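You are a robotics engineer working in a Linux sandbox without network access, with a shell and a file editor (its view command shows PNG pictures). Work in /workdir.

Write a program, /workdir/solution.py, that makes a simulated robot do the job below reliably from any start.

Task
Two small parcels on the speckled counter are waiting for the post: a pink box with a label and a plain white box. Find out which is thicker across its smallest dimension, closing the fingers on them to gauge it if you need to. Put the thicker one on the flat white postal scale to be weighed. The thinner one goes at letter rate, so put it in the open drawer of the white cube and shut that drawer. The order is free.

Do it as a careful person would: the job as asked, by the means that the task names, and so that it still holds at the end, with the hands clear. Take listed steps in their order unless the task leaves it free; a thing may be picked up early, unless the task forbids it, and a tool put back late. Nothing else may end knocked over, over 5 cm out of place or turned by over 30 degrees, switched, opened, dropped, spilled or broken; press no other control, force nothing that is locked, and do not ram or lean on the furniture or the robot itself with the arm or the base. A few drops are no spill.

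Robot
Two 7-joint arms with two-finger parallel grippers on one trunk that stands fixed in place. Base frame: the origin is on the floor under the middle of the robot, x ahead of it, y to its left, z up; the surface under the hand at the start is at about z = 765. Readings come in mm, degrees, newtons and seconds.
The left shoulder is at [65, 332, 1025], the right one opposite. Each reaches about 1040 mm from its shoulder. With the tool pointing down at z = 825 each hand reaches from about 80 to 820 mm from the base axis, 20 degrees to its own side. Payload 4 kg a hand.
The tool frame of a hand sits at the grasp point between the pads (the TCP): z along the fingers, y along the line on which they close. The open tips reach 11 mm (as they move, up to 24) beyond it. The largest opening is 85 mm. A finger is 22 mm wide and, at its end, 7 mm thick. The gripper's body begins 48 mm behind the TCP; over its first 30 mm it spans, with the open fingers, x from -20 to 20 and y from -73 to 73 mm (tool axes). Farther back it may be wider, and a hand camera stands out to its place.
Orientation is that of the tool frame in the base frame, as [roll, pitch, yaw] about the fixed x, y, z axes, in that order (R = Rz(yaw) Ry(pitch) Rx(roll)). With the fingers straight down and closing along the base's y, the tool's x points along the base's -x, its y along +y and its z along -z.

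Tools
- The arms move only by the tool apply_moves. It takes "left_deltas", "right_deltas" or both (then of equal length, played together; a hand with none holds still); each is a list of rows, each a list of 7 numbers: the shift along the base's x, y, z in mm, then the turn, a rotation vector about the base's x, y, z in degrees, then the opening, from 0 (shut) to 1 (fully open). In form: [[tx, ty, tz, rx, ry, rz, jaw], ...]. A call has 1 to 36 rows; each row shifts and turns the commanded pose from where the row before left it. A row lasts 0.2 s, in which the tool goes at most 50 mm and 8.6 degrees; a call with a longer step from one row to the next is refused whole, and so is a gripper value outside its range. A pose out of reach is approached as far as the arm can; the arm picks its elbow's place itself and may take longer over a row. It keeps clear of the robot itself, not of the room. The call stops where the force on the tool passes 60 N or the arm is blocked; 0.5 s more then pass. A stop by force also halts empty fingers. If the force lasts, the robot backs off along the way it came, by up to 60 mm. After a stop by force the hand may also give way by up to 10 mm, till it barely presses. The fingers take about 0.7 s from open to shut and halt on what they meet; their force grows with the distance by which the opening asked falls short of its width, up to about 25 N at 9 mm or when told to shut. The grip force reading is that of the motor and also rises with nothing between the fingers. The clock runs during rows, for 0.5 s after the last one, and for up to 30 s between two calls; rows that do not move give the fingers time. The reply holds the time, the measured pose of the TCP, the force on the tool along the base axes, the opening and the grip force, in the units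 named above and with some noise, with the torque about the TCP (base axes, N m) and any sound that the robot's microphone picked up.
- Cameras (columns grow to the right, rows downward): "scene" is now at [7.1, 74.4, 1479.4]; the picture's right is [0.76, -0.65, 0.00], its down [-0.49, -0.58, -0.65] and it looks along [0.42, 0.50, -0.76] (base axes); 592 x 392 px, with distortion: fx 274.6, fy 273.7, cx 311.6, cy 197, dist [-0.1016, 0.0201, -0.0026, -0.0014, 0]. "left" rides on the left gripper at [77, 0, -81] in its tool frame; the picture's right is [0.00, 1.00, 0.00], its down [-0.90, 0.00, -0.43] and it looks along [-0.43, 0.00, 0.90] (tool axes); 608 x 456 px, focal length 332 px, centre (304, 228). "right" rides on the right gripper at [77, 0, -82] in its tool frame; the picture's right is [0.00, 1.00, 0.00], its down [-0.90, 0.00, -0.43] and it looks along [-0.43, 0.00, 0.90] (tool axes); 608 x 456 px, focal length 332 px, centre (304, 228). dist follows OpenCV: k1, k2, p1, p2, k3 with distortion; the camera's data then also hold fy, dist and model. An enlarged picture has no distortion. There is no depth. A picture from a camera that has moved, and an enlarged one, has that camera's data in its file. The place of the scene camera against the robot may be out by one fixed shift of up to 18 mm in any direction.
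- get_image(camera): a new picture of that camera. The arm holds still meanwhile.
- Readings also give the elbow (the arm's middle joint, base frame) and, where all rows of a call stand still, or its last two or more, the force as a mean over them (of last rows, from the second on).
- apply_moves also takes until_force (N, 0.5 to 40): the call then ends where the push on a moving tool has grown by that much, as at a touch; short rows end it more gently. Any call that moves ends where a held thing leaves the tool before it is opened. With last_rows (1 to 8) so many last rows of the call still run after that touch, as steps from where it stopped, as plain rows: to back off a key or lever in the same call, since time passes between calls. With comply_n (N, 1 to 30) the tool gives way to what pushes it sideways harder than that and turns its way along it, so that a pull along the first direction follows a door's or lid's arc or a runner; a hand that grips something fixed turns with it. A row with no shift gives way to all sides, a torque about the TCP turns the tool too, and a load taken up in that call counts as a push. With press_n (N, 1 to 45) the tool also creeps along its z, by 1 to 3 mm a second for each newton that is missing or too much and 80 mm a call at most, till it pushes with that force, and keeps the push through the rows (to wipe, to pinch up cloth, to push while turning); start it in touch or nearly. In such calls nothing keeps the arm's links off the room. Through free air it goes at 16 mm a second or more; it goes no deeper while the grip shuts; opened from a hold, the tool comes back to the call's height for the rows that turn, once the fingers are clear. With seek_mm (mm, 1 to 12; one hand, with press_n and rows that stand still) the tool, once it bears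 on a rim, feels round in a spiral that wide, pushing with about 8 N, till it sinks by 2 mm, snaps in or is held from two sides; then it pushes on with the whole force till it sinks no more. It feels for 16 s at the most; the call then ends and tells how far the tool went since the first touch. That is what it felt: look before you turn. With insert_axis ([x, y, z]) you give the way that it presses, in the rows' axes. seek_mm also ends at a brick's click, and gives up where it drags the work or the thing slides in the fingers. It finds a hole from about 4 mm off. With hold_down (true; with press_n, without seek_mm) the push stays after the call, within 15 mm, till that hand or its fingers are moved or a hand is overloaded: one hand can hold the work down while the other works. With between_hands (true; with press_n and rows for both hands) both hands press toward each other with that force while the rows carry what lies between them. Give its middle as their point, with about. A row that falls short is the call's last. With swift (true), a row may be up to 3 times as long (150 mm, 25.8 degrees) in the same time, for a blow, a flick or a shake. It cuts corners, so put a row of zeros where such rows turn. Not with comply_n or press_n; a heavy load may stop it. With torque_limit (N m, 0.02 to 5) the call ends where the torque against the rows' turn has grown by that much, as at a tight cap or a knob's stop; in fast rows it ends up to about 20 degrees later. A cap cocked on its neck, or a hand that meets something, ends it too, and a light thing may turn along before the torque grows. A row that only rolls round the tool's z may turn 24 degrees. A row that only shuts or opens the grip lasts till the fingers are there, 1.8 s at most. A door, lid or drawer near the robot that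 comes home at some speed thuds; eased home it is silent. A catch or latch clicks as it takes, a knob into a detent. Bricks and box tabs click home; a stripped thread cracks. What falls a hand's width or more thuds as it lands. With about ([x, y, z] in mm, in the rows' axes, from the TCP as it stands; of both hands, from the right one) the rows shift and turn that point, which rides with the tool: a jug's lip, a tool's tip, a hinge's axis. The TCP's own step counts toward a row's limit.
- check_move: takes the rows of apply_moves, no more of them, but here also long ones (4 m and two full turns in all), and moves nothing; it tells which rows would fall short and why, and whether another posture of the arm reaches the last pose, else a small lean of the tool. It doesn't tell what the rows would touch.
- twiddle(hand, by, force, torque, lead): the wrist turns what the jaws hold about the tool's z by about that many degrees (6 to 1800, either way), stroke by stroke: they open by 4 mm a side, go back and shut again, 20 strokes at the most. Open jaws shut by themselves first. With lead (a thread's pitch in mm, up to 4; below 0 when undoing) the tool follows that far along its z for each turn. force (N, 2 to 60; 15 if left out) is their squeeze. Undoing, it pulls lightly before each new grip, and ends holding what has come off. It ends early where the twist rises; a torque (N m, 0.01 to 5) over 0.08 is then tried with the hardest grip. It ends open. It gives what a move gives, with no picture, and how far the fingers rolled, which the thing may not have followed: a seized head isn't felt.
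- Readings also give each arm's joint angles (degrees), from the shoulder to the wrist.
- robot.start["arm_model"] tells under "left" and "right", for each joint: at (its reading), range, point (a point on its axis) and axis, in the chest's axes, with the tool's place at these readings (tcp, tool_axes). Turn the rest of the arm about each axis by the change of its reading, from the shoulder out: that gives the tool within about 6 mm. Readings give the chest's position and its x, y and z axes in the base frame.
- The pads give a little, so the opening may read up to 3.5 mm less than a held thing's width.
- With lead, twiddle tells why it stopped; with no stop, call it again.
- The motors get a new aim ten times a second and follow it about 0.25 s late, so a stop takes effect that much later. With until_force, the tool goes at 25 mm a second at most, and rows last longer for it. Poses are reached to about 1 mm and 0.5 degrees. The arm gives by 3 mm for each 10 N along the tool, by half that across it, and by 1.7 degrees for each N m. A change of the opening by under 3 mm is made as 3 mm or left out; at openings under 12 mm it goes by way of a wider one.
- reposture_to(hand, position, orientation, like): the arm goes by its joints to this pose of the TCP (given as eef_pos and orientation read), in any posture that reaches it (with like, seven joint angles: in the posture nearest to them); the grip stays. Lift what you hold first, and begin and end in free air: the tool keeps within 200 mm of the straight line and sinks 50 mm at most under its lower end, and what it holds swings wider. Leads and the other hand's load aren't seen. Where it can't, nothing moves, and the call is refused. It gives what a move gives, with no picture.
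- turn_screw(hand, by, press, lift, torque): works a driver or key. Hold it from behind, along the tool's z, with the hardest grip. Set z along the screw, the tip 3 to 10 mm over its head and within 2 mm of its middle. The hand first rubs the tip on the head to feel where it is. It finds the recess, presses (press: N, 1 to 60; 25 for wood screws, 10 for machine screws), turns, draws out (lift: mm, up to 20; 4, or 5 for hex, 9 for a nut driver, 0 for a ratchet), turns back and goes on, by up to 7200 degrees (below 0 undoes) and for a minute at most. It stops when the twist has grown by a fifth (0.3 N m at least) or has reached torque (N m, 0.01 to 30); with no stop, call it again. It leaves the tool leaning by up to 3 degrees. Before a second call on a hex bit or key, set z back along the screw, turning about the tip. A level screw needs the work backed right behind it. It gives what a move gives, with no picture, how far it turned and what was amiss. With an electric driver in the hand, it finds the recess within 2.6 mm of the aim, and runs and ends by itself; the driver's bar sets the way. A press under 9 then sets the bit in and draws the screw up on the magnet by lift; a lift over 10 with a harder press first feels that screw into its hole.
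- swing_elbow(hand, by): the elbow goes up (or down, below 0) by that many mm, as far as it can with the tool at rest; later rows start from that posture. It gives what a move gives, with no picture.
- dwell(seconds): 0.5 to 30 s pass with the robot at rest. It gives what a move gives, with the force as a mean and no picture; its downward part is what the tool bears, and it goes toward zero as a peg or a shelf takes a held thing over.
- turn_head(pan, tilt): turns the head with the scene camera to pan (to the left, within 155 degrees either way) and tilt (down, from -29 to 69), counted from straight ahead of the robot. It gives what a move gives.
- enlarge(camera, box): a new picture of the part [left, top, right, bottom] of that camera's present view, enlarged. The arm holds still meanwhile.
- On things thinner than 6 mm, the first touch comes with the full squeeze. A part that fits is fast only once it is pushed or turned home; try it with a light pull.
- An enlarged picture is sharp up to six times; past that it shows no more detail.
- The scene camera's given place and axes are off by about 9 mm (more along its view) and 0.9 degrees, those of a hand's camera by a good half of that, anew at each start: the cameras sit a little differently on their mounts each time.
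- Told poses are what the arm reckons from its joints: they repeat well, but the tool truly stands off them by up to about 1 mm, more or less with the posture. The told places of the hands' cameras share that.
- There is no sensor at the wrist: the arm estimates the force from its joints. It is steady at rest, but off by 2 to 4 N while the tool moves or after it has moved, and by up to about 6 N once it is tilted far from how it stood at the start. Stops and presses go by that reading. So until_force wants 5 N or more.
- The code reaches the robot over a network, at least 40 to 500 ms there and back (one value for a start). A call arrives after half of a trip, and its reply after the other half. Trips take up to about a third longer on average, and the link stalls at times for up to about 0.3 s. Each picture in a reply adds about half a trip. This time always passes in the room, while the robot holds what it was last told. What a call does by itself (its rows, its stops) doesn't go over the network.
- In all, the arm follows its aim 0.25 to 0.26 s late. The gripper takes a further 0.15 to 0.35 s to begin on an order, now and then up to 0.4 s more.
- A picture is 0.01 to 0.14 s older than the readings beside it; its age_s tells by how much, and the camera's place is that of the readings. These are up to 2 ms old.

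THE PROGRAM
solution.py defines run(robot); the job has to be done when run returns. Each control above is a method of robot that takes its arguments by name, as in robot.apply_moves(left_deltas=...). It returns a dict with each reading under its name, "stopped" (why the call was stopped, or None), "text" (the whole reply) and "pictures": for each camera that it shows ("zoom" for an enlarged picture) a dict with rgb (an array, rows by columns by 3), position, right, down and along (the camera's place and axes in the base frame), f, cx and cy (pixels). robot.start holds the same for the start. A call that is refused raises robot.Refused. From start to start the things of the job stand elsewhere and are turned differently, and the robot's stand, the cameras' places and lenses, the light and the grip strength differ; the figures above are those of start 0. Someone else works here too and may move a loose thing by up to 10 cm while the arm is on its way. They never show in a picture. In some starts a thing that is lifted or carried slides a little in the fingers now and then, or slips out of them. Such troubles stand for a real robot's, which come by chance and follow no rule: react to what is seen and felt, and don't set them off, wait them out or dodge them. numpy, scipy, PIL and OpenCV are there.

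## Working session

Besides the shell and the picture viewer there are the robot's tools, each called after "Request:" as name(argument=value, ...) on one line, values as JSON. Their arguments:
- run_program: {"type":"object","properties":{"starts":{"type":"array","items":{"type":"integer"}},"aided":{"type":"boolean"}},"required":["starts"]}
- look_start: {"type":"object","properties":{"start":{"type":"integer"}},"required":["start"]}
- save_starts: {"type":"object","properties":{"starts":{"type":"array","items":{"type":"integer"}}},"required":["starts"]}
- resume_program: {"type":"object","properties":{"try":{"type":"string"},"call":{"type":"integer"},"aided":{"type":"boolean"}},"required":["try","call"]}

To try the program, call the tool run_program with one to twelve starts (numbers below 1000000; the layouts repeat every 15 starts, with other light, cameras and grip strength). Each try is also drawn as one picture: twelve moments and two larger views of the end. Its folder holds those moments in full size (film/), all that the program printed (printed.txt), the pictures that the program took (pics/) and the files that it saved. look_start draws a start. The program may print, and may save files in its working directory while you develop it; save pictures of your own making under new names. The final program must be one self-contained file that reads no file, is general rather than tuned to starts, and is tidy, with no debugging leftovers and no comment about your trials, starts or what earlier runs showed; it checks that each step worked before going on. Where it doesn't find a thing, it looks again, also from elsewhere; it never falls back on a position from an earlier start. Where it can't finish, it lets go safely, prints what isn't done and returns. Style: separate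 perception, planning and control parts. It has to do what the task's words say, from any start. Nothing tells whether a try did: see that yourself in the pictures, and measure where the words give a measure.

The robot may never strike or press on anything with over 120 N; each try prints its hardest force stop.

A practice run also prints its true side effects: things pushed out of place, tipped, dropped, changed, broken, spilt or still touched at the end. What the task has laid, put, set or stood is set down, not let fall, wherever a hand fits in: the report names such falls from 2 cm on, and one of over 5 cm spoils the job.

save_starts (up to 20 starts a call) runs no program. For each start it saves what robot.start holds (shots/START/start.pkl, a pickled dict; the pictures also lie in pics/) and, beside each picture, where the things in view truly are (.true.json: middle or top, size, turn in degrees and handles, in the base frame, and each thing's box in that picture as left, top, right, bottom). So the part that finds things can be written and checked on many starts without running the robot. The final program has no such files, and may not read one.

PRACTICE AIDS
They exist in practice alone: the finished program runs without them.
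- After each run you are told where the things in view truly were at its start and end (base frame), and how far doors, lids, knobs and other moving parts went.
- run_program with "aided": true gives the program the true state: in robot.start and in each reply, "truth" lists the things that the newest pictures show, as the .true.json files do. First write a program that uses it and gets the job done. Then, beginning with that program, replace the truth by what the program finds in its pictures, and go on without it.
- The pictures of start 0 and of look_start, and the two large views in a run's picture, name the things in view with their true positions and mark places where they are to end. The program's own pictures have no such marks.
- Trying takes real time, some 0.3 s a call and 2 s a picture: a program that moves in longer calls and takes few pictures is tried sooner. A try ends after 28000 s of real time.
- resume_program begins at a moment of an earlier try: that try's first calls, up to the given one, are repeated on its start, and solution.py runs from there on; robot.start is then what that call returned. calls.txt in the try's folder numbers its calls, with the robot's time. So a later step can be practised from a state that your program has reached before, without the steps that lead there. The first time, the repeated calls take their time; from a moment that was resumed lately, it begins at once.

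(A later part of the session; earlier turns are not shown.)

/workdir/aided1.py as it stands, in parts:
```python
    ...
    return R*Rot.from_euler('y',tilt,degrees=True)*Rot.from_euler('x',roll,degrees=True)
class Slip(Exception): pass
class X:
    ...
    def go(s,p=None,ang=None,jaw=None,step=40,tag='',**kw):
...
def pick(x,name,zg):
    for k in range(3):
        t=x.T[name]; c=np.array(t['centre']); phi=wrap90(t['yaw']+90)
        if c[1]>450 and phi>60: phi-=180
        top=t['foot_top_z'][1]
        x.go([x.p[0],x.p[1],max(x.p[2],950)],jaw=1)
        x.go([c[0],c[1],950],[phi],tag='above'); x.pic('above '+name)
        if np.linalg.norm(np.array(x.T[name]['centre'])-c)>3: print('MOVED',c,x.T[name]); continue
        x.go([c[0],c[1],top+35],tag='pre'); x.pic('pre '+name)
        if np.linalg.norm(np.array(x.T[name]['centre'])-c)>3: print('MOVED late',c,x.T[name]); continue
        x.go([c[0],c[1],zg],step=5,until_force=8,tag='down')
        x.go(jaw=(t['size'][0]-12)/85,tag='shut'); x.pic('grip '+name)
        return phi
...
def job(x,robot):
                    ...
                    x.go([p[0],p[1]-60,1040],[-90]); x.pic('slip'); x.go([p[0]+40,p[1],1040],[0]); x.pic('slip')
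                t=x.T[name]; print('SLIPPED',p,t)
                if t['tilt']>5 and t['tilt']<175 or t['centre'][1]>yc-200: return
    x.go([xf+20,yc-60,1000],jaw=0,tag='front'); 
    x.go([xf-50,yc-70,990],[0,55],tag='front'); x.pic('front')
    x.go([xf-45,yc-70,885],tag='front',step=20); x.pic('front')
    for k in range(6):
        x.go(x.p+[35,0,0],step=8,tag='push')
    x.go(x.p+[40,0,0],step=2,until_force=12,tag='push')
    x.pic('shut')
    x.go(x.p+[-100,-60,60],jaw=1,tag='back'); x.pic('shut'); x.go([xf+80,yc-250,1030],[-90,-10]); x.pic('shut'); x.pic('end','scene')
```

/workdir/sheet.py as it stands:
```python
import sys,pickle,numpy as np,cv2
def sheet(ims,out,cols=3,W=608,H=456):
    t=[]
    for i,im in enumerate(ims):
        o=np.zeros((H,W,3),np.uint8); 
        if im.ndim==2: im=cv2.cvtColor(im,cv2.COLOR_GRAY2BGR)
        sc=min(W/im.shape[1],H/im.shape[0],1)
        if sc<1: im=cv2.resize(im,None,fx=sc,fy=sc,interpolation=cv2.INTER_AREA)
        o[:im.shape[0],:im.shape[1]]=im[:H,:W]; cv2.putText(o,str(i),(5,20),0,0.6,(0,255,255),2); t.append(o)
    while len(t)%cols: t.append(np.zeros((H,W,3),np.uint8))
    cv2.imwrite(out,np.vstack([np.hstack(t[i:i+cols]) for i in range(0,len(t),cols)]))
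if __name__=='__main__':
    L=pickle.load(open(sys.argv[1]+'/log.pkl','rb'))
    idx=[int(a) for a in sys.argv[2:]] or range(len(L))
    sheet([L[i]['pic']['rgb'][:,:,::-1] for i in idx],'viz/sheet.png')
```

```bash
cd /workdir; for d in runs/005*; do echo $d; grep -E "^(down|shut|lift|carry|set)" $d/printed.txt | head -12| sed -E 's/\[ *-?[0-9]+( +-?[0-9]+){6}\] elb \[[^]]*\]//' | cut -c1-130; done; python3 - <<'E'
import pickle
L=pickle.load(open('runs/005_start5/log.pkl','rb'))
print([(i,l['tag']) for i,l in enumerate(L)])
E
python3 sheet.py runs/005_start5 0 1 2 3 4 5 6 7 8 9 10 11
```

```text
runs/005_start0
down 40.2 [631.3, 198.9, 848.8]  F [1.7, -1.4, 1.8] w 85.1 0.1  
shut 41.5 [631.0, 198.4, 849.1]  F [1.0, -2.4, 1.5] w 48.3 24.7  
lift 43.3 [631.4, 198.8, 894.2]  F [0.9, -1.7, 0.6] w 47.9 24.3  
carry 46.5 [709.8, 429.0, 893.7]  F [1.1, -0.6, -2.2] w 47.9 24.0  
set 50.0 [709.4, 428.9, 871.9]  F [0.2, -1.3, 0.9] w 47.9 25.0 stopped in row 14 (left hand): the force on the tool changed by as 
down 66.2 [382.9, 304.7, 787.0]  F [1.9, 0.5, 0.0] w 85.1 0.0  
shut 67.5 [382.9, 305.3, 787.1]  F [1.3, 0.1, 2.3] w 58.5 23.5  
lift 69.5 [382.8, 304.6, 848.0]  F [0.4, -1.7, 0.8] w 58.5 23.2  
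carry 70.9 [383.2, 304.5, 899.2]  F [0.2, -1.1, -0.8] w 58.5 23.5  
carry 74.8 [411.8, 531.8, 984.3]  F [2.3, -0.2, -0.7] w 58.5 23.6  
carry 78.2 [408.2, 796.8, 985.1]  F [1.2, -0.3, 1.2] w 58.5 23.3  
set 90.3 [427.6, 797.2, 808.1]  F [1.3, -1.4, 0.8] w 58.5 22.9 stopped in row 14 (left hand): the force on the tool changed by as 
runs/005_start2
down 36.6 [393.3, 273.7, 848.4]  F [-0.1, 1.4, 1.0] w 85.1 0.1  
shut 38.1 [392.8, 274.3, 849.4]  F [-0.7, 0.2, 1.1] w 47.7 26.2  
lift 39.8 [393.3, 273.6, 893.9]  F [0.9, 0.9, -2.8] w 47.7 26.2  
carry 43.5 [660.2, 362.3, 893.3]  F [-0.8, 0.0, -1.7] w 47.7 27.0  
set 47.4 [660.3, 362.6, 867.6]  F [0.5, 0.9, 1.1] w 47.7 26.3 stopped in row 16 (left hand): the force on the tool changed by as m
down 56.3 [628.4, 533.0, 786.5]  F [0.0, 0.9, 0.9] w 85.1 0.0  
shut 57.5 [628.2, 533.2, 786.9]  F [-0.7, -0.1, -0.6] w 57.6 25.7  
lift 59.4 [627.6, 532.7, 846.5]  F [0.1, -0.3, -1.4] w 57.6 25.8  
carry 62.8 [394.3, 533.1, 900.1]  F [0.5, 0.0, -2.0] w 57.6 25.8  
carry 66.8 [363.6, 531.9, 985.4]  F [0.2, 0.1, -2.4] w 57.6 26.0  
carry 70.3 [357.8, 795.8, 984.7]  F [-0.1, -1.0, -0.1] w 57.6 26.0  
set 81.5 [376.8, 797.2, 808.0]  F [-0.2, 1.4, 1.9] w 57.6 25.9 stopped in row 15 (left hand): the force on the tool changed by as 
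runs/005_start5
down 39.8 [319.6, 238.1, 848.9]  F [0.3, 2.1, 1.4] w 85.1 0.1  
shut 41.2 [319.6, 237.9, 850.5]  F [-0.2, 0.0, 5.2] w 46.5 20.5  
lift 43.0 [319.7, 238.0, 895.1]  F [1.1, 1.9, -0.5] w 45.1 21.4  {'heard': 'crack'}
carry 45.6 [437.5, 312.3, 894.4]  F [0.2, -0.1, -0.1] w 36.1 0.1 stopped in row 8 (left hand): the held thing left the tool; the c
down 61.3 [387.6, 284.4, 848.7]  F [0.9, -0.2, 1.2] w 85.1 0.0  
shut 62.9 [387.7, 284.8, 849.1]  F [-1.2, -0.1, 0.4] w 44.8 24.0  
lift 64.7 [387.7, 284.5, 894.6]  F [-0.1, 0.0, -1.4] w 44.5 23.2  
carry 68.1 [609.8, 419.5, 894.2]  F [0.2, 0.5, -1.1] w 44.5 22.9  
set 72.2 [610.1, 419.0, 867.2]  F [0.4, 0.0, 1.9] w 44.5 22.8 stopped in row 16 (left hand): the force on the tool changed by as m
down 82.1 [436.7, 386.5, 786.9]  F [-0.3, -0.2, 0.7] w 85.1 0.0  
shut 83.4 [436.9, 386.4, 787.9]  F [0.0, 0.4, 1.7] w 58.5 24.2  
lift 85.5 [436.1, 387.1, 846.8]  F [1.2, -0.6, 0.6] w 58.5 23.9  
[(0, 'survey'), (1, 'survey'), (2, 'survey'), (3, 'survey'), (4, 'survey'), (5, 'survey'), (6, 'survey'), (7, 'drawer'), (8, 'above tag pack'), (9, 'pre tag pack'), (10, 'grip tag pack'), (11, 'held'), (12, 'slip'), (13, 'slip'), (14, 'slip'), (15, 'above tag pack'), (16, 'pre tag pack'), (17, 'grip tag pack'), (18, 'held'), (19, 'over scale'), (20, 'placed'), (21, 'above clip box'), (22, 'pre clip box'), (23, 'grip clip box'), (24, 'held'), (25, 'stage'), (26, 'over drawer'), (27, 'in drawer'), (28, 'front'), (29, 'front'), (30, 'shut'), (31, 'shut'), (32, 'shut'), (33, 'end')]
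```

View /workdir/viz/sheet.png

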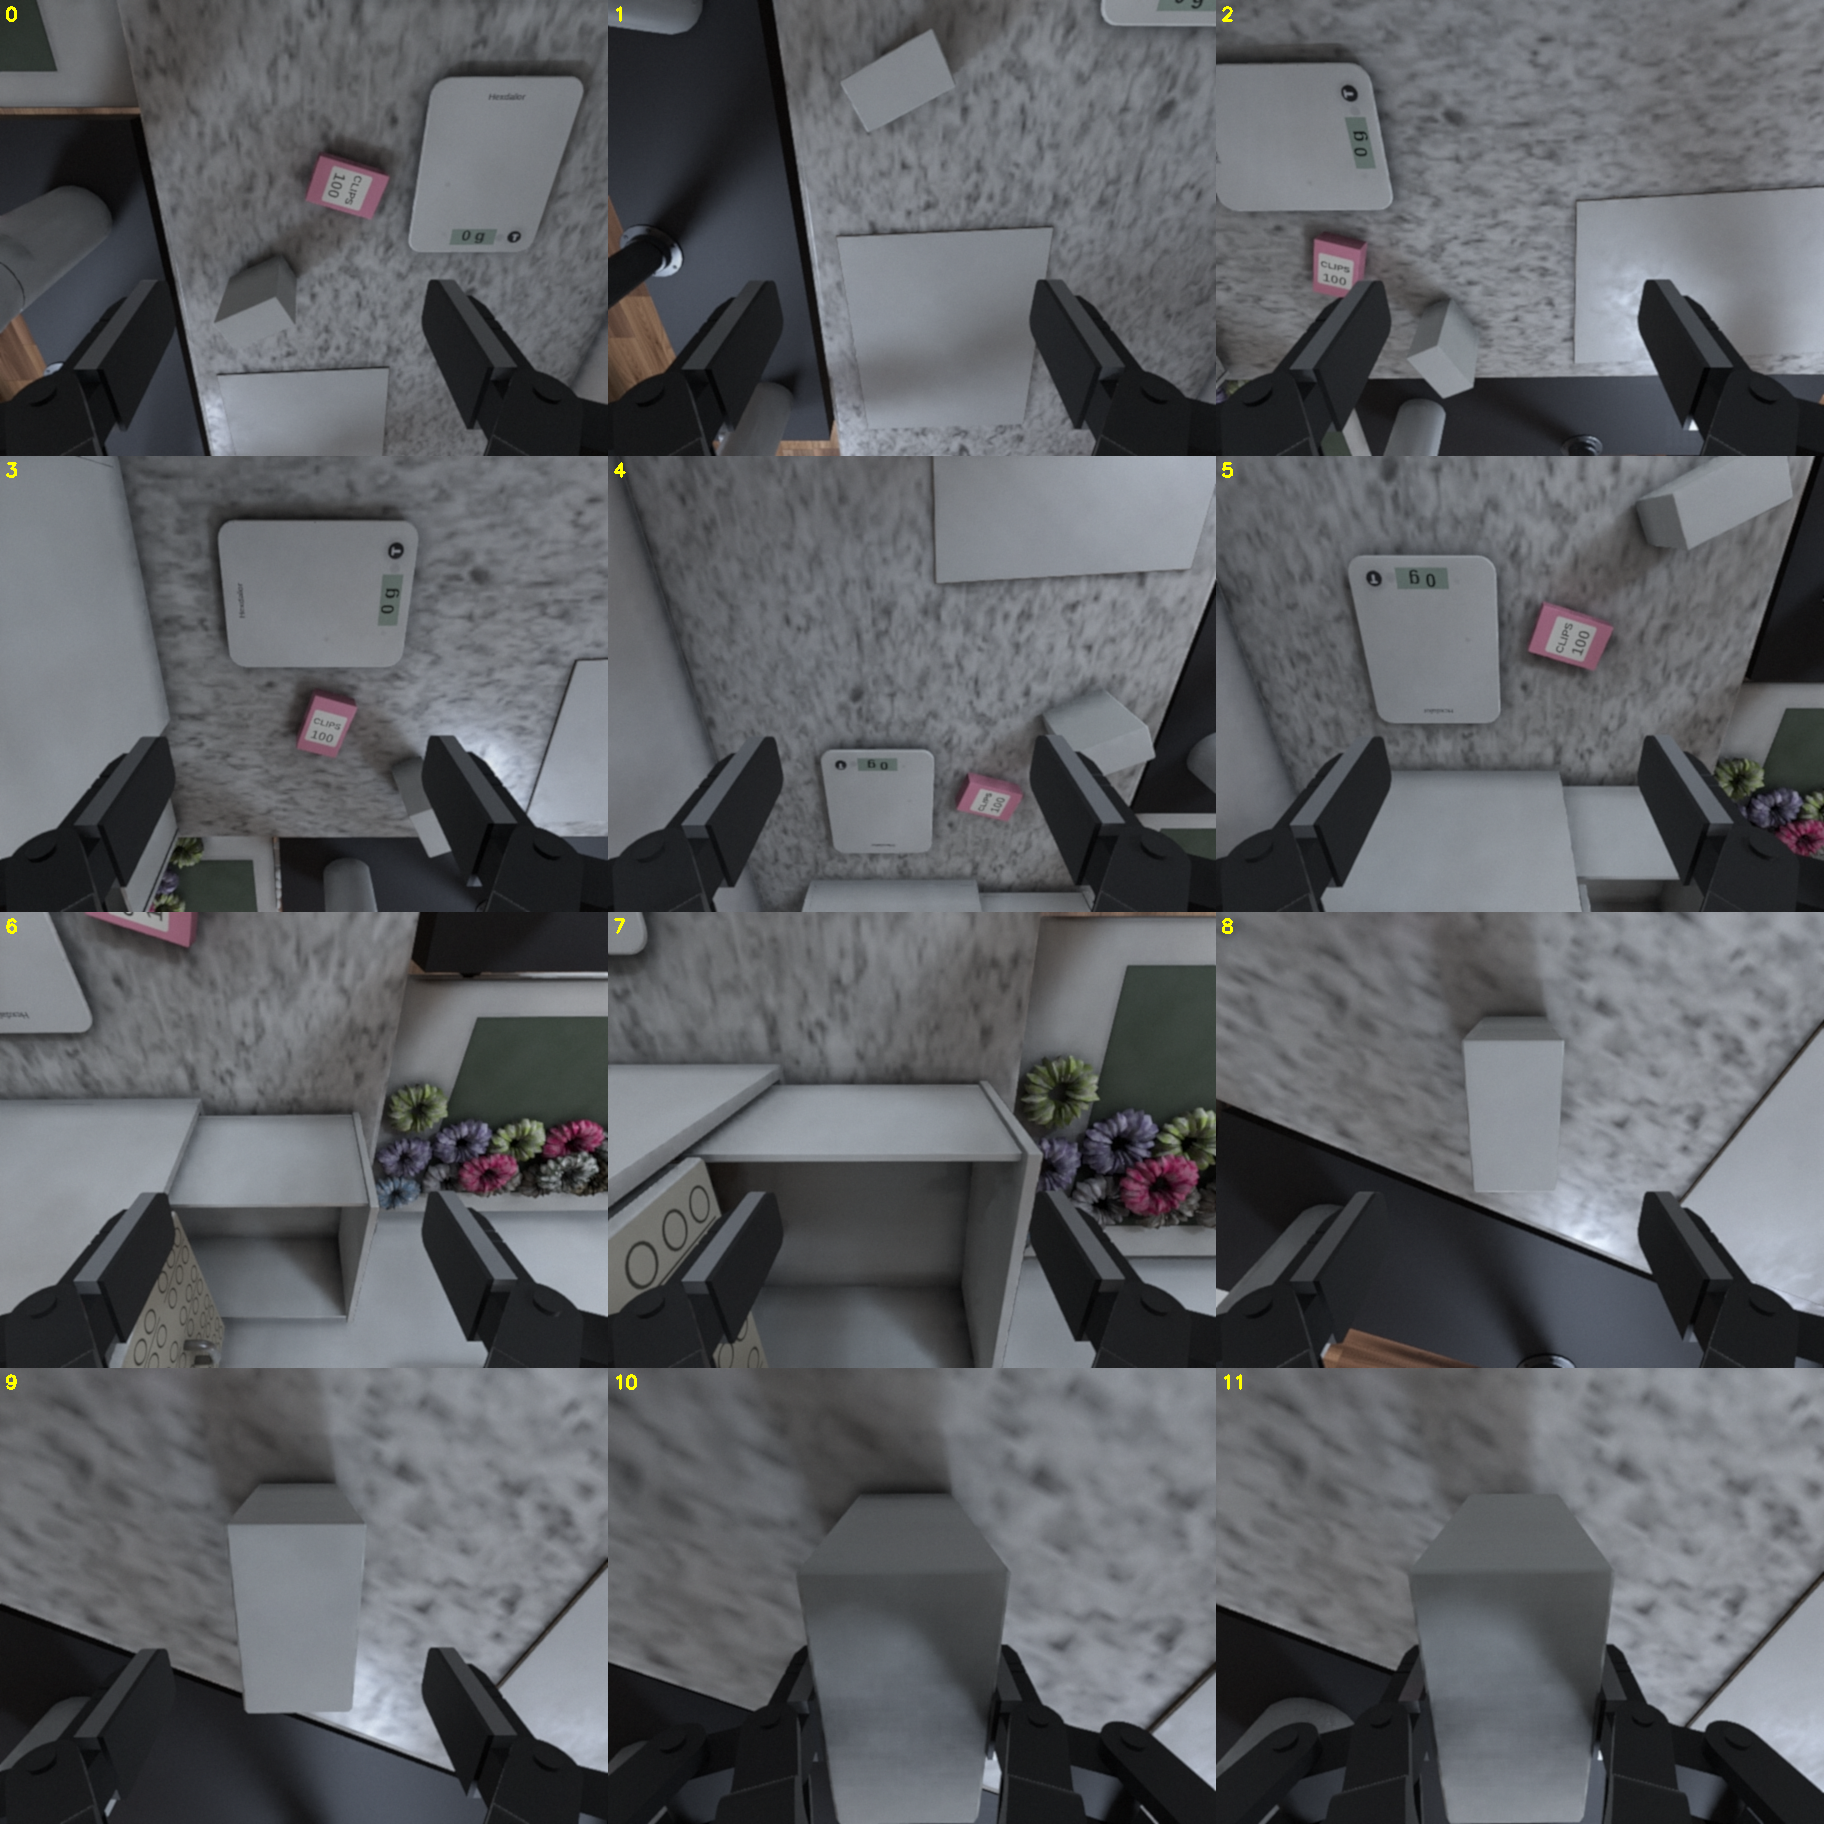

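```bash
cd /workdir; grep -n "39.8\|41.2" runs/005_start5/calls.txt; cat > solution.py <<'E'
import numpy as np
def run(robot):
    def mv(rows,**kw):
        r=robot.apply_moves(left_deltas=rows,**kw); return r
    def s(r): return f"w {r['left_gripper_width']} g {r['left_gripper_force']} F {r['left_contact_force']} {r.get('heard','')} {(r['stopped'] or '')[:50]}"
    for w in [52,51,50.5,50,49.5,49,48.5,48,47.5,47,46,45,44,42]:
        mv([[0,0,0,0,0,0,58/85]])
        r=mv([[0,0,0,0,0,0,w/85]]); a=s(r)
        r=robot.dwell(seconds=1); b=s(r)
        r=mv([[0,0,4,0,0,0,w/85]]*3); c=s(r)
        t=[t for t in robot.get_image(camera='left')['truth'] if t['name']=='tag pack'][0]
        print(w,'|',a,'|',b,'|',c,'|',t['centre'],t['size'])
        mv([[0,0,(849-r['left_eef_pos'][2])/3,0,0,0,w/85]]*3)
E
```

```text
25:25 39.8 s apply_moves
26:26 41.2 s apply_moves
90:90 139.8 s apply_moves
```

Request:
resume_program(try="005_start5", call=25, aided=true)

```text
start 5: the program ran to its end; ended at 135 s after 84 calls; force stops 0; side effects: shelf pack is still touched; picture: runs/006_start5/film.png
truly, at the start (base frame, mm): tag pack middle [321.0, 238.0, 815.0], turned 117.0 degrees; postal scale pan top [610.0, 419.0, 783.0], turned 0.0 degrees; clip box middle [436.0, 386.0, 777.0], turned -107.0 degrees; white cube lower drawer middle [363.0, 772.0, 835.0], slid to 200.0 (shut 0.0, open 225.0); white backdrop board middle [390.0, -164.0, 767.0], turned 3.0 degrees; postal scale middle [610.0, 401.0, 774.0], turned 0.0 degrees; scrunchie middle [130.0, 650.0, 738.0], turned 52.0 degrees
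truly, at the end (base frame, mm): tag pack middle [321.0, 238.0, 815.0], turned 117.0 degrees; clip box middle [436.0, 386.0, 777.0], turned -107.0 degrees; white cube lower drawer middle [363.0, 772.0, 835.0], slid to 200.0 (shut 0.0, open 225.0); postal scale middle [610.0, 401.0, 774.0], turned 0.0 degrees; white backdrop board middle [390.0, -164.0, 767.0], turned 3.0 degrees
truly, parts that move: white cube lower drawer slides from 0 (shut) to 225 (open) mm: 200 at the start, 200 to 200 on the way, 200 at the end; postal scale tare button slides from 0 (shut) to 2 (open) mm: -0 at the start, -0 to -0 on the way, -0 at the end
52 | w 52.4 g 0.1 F [0.7, 1.9, 2.0]   | w 52.4 g 0.2 F [0.6, 1.8, 1.9]   | w 52.4 g 0.1 F [-0.8, 0.5, -1.3]   | [321.0, 238.0, 815.0] [50.0, 90.0, 100.0]
51 | w 51.2 g 0.0 F [1.7, 1.3, 0.1]   | w 51.2 g 0.0 F [1.8, 1.6, 0.1]   | w 51.2 g 0.1 F [1.5, 2.1, 0.0]   | [321.0, 238.0, 815.0] [50.0, 90.0, 100.0]
50.5 | w 50.4 g 0.2 F [1.8, 0.9, 1.8]   | w 50.4 g 0.1 F [1.9, 1.1, 1.8]   | w 50.4 g 0.0 F [-1.1, -0.4, -0.1]   | [321.0, 238.0, 815.0] [50.0, 90.0, 100.0]
50 | w 50.4 g 0.0 F [0.2, -0.4, 2.0]   | w 50.4 g 0.0 F [0.4, -0.3, 2.1]   | w 50.4 g 0.1 F [1.0, -0.3, 1.8]   | [321.0, 238.0, 815.0] [50.0, 90.0, 100.0]
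49.5 | w 50.1 g 0.9 F [0.6, -0.9, 2.0]   | w 50.1 g 1.2 F [0.6, -0.9, 2.0]   | w 50.1 g 1.1 F [0.3, -1.9, -0.8]   | [321.0, 238.0, 827.0] [50.0, 90.0, 100.0]
49 | w 49.6 g 1.6 F [1.5, 0.4, 2.1]   | w 49.6 g 2.0 F [1.3, 0.5, 2.3]   | w 49.6 g 1.7 F [1.4, -0.1, 0.3]   | [320.0, 238.0, 827.0] [50.0, 90.0, 100.0]
48.5 | w 49.6 g 2.4 F [0.7, -0.8, 1.9]   | w 49.6 g 2.5 F [0.5, -0.7, 2.0]   | w 49.6 g 2.6 F [1.2, -0.2, -0.2]   | [321.0, 238.0, 828.0] [50.0, 90.0, 100.0]
48 | w 49.3 g 9.9 F [-0.6, 0.8, 1.4]   | w 49.6 g 3.5 F [-0.6, 0.5, 0.4]   | w 49.6 g 3.5 F [-0.6, -0.7, -1.3]   | [320.0, 238.0, 827.0] [50.0, 90.0, 100.0]
47.5 | w 49.6 g 5.0 F [0.8, -1.1, 1.4]   | w 49.6 g 5.4 F [0.7, -1.2, 1.4]   | w 49.6 g 4.0 F [-0.1, 0.0, -0.4]   | [320.0, 239.0, 826.0] [50.0, 90.0, 100.0]
47 | w 49.6 g 4.5 F [0.9, -0.3, 0.6]   | w 49.6 g 5.0 F [1.1, -0.2, 0.8]   | w 49.6 g 4.9 F [1.2, 1.1, 1.0]   | [321.0, 238.0, 827.0] [50.0, 90.0, 100.0]
46 | w 49.3 g 9.7 F [0.5, 0.5, 2.1]   | w 49.3 g 9.2 F [0.2, 0.6, 3.2]   | w 49.3 g 9.2 F [0.3, 0.4, 0.8]   | [321.0, 238.0, 826.0] [50.0, 90.0, 100.0]
45 | w 48.7 g 11.9 F [-0.1, 1.7, 2.7]   | w 48.7 g 12.1 F [-0.8, 1.9, 3.2]   | w 48.7 g 12.5 F [-0.1, -1.0, -0.3]   | [320.0, 238.0, 827.0] [50.0, 90.0, 100.0]
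44 | w 48.7 g 14.6 F [1.7, -0.2, 1.8]   | w 48.7 g 14.6 F [1.3, -0.3, 2.4]   | w 48.7 g 14.5 F [1.8, -0.9, -0.2]   | [321.0, 239.0, 822.0] [50.0, 90.0, 100.0]
42 | w 47.6 g 19.8 F [1.3, -0.4, 2.2]   | w 47.6 g 15.1 F [1.6, -0.3, 5.4]   | w 47.6 g 15.3 F [1.2, -1.9, 0.1]   | [321.0, 238.0, 823.0] [50.0, 90.0, 100.0]
```

```bash
cd /workdir; cat runs/006*/printed.txt
```

```text
52 | w 52.4 g 0.1 F [0.7, 1.9, 2.0]   | w 52.4 g 0.2 F [0.6, 1.8, 1.9]   | w 52.4 g 0.1 F [-0.8, 0.5, -1.3]   | [321.0, 238.0, 815.0] [50.0, 90.0, 100.0]
51 | w 51.2 g 0.0 F [1.7, 1.3, 0.1]   | w 51.2 g 0.0 F [1.8, 1.6, 0.1]   | w 51.2 g 0.1 F [1.5, 2.1, 0.0]   | [321.0, 238.0, 815.0] [50.0, 90.0, 100.0]
50.5 | w 50.4 g 0.2 F [1.8, 0.9, 1.8]   | w 50.4 g 0.1 F [1.9, 1.1, 1.8]   | w 50.4 g 0.0 F [-1.1, -0.4, -0.1]   | [321.0, 238.0, 815.0] [50.0, 90.0, 100.0]
50 | w 50.4 g 0.0 F [0.2, -0.4, 2.0]   | w 50.4 g 0.0 F [0.4, -0.3, 2.1]   | w 50.4 g 0.1 F [1.0, -0.3, 1.8]   | [321.0, 238.0, 815.0] [50.0, 90.0, 100.0]
49.5 | w 50.1 g 0.9 F [0.6, -0.9, 2.0]   | w 50.1 g 1.2 F [0.6, -0.9, 2.0]   | w 50.1 g 1.1 F [0.3, -1.9, -0.8]   | [321.0, 238.0, 827.0] [50.0, 90.0, 100.0]
49 | w 49.6 g 1.6 F [1.5, 0.4, 2.1]   | w 49.6 g 2.0 F [1.3, 0.5, 2.3]   | w 49.6 g 1.7 F [1.4, -0.1, 0.3]   | [320.0, 238.0, 827.0] [50.0, 90.0, 100.0]
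48.5 | w 49.6 g 2.4 F [0.7, -0.8, 1.9]   | w 49.6 g 2.5 F [0.5, -0.7, 2.0]   | w 49.6 g 2.6 F [1.2, -0.2, -0.2]   | [321.0, 238.0, 828.0] [50.0, 90.0, 100.0]
48 | w 49.3 g 9.9 F [-0.6, 0.8, 1.4]   | w 49.6 g 3.5 F [-0.6, 0.5, 0.4]   | w 49.6 g 3.5 F [-0.6, -0.7, -1.3]   | [320.0, 238.0, 827.0] [50.0, 90.0, 100.0]
47.5 | w 49.6 g 5.0 F [0.8, -1.1, 1.4]   | w 49.6 g 5.4 F [0.7, -1.2, 1.4]   | w 49.6 g 4.0 F [-0.1, 0.0, -0.4]   | [320.0, 239.0, 826.0] [50.0, 90.0, 100.0]
47 | w 49.6 g 4.5 F [0.9, -0.3, 0.6]   | w 49.6 g 5.0 F [1.1, -0.2, 0.8]   | w 49.6 g 4.9 F [1.2, 1.1, 1.0]   | [321.0, 238.0, 827.0] [50.0, 90.0, 100.0]
46 | w 49.3 g 9.7 F [0.5, 0.5, 2.1]   | w 49.3 g 9.2 F [0.2, 0.6, 3.2]   | w 49.3 g 9.2 F [0.3, 0.4, 0.8]   | [321.0, 238.0, 826.0] [50.0, 90.0, 100.0]
45 | w 48.7 g 11.9 F [-0.1, 1.7, 2.7]   | w 48.7 g 12.1 F [-0.8, 1.9, 3.2]   | w 48.7 g 12.5 F [-0.1, -1.0, -0.3]   | [320.0, 238.0, 827.0] [50.0, 90.0, 100.0]
44 | w 48.7 g 14.6 F [1.7, -0.2, 1.8]   | w 48.7 g 14.6 F [1.3, -0.3, 2.4]   | w 48.7 g 14.5 F [1.8, -0.9, -0.2]   | [321.0, 239.0, 822.0] [50.0, 90.0, 100.0]
42 | w 47.6 g 19.8 F [1.3, -0.4, 2.2]   | w 47.6 g 15.1 F [1.6, -0.3, 5.4]   | w 47.6 g 15.3 F [1.2, -1.9, 0.1]   | [321.0, 238.0, 823.0] [50.0, 90.0, 100.0]
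```

```bash
cd /workdir; python3 - <<'E'
s=open('aided1.py').read()
s=s.replace("x.go(jaw=(t['size'][0]-12)/85,tag='shut')","x.go(jaw=(t['size'][0]+3)/85,tag='near'); x.go(jaw=(t['size'][0]-4)/85,tag='shut')")
s=s.replace("x.go(x.p+[40,0,0],step=2,until_force=12,tag='push')","x.go(x.p+[30,0,0],step=1,until_force=7,tag='push')")
s=s.replace("class Slip(","_f=open('out.txt','w',buffering=1); _p=print\ndef print(*a): _p(*a,file=_f)\nclass Slip(")
open('aided1.py','w').write(s)
E
cp aided1.py solution.py
```

```text
(no output)
```

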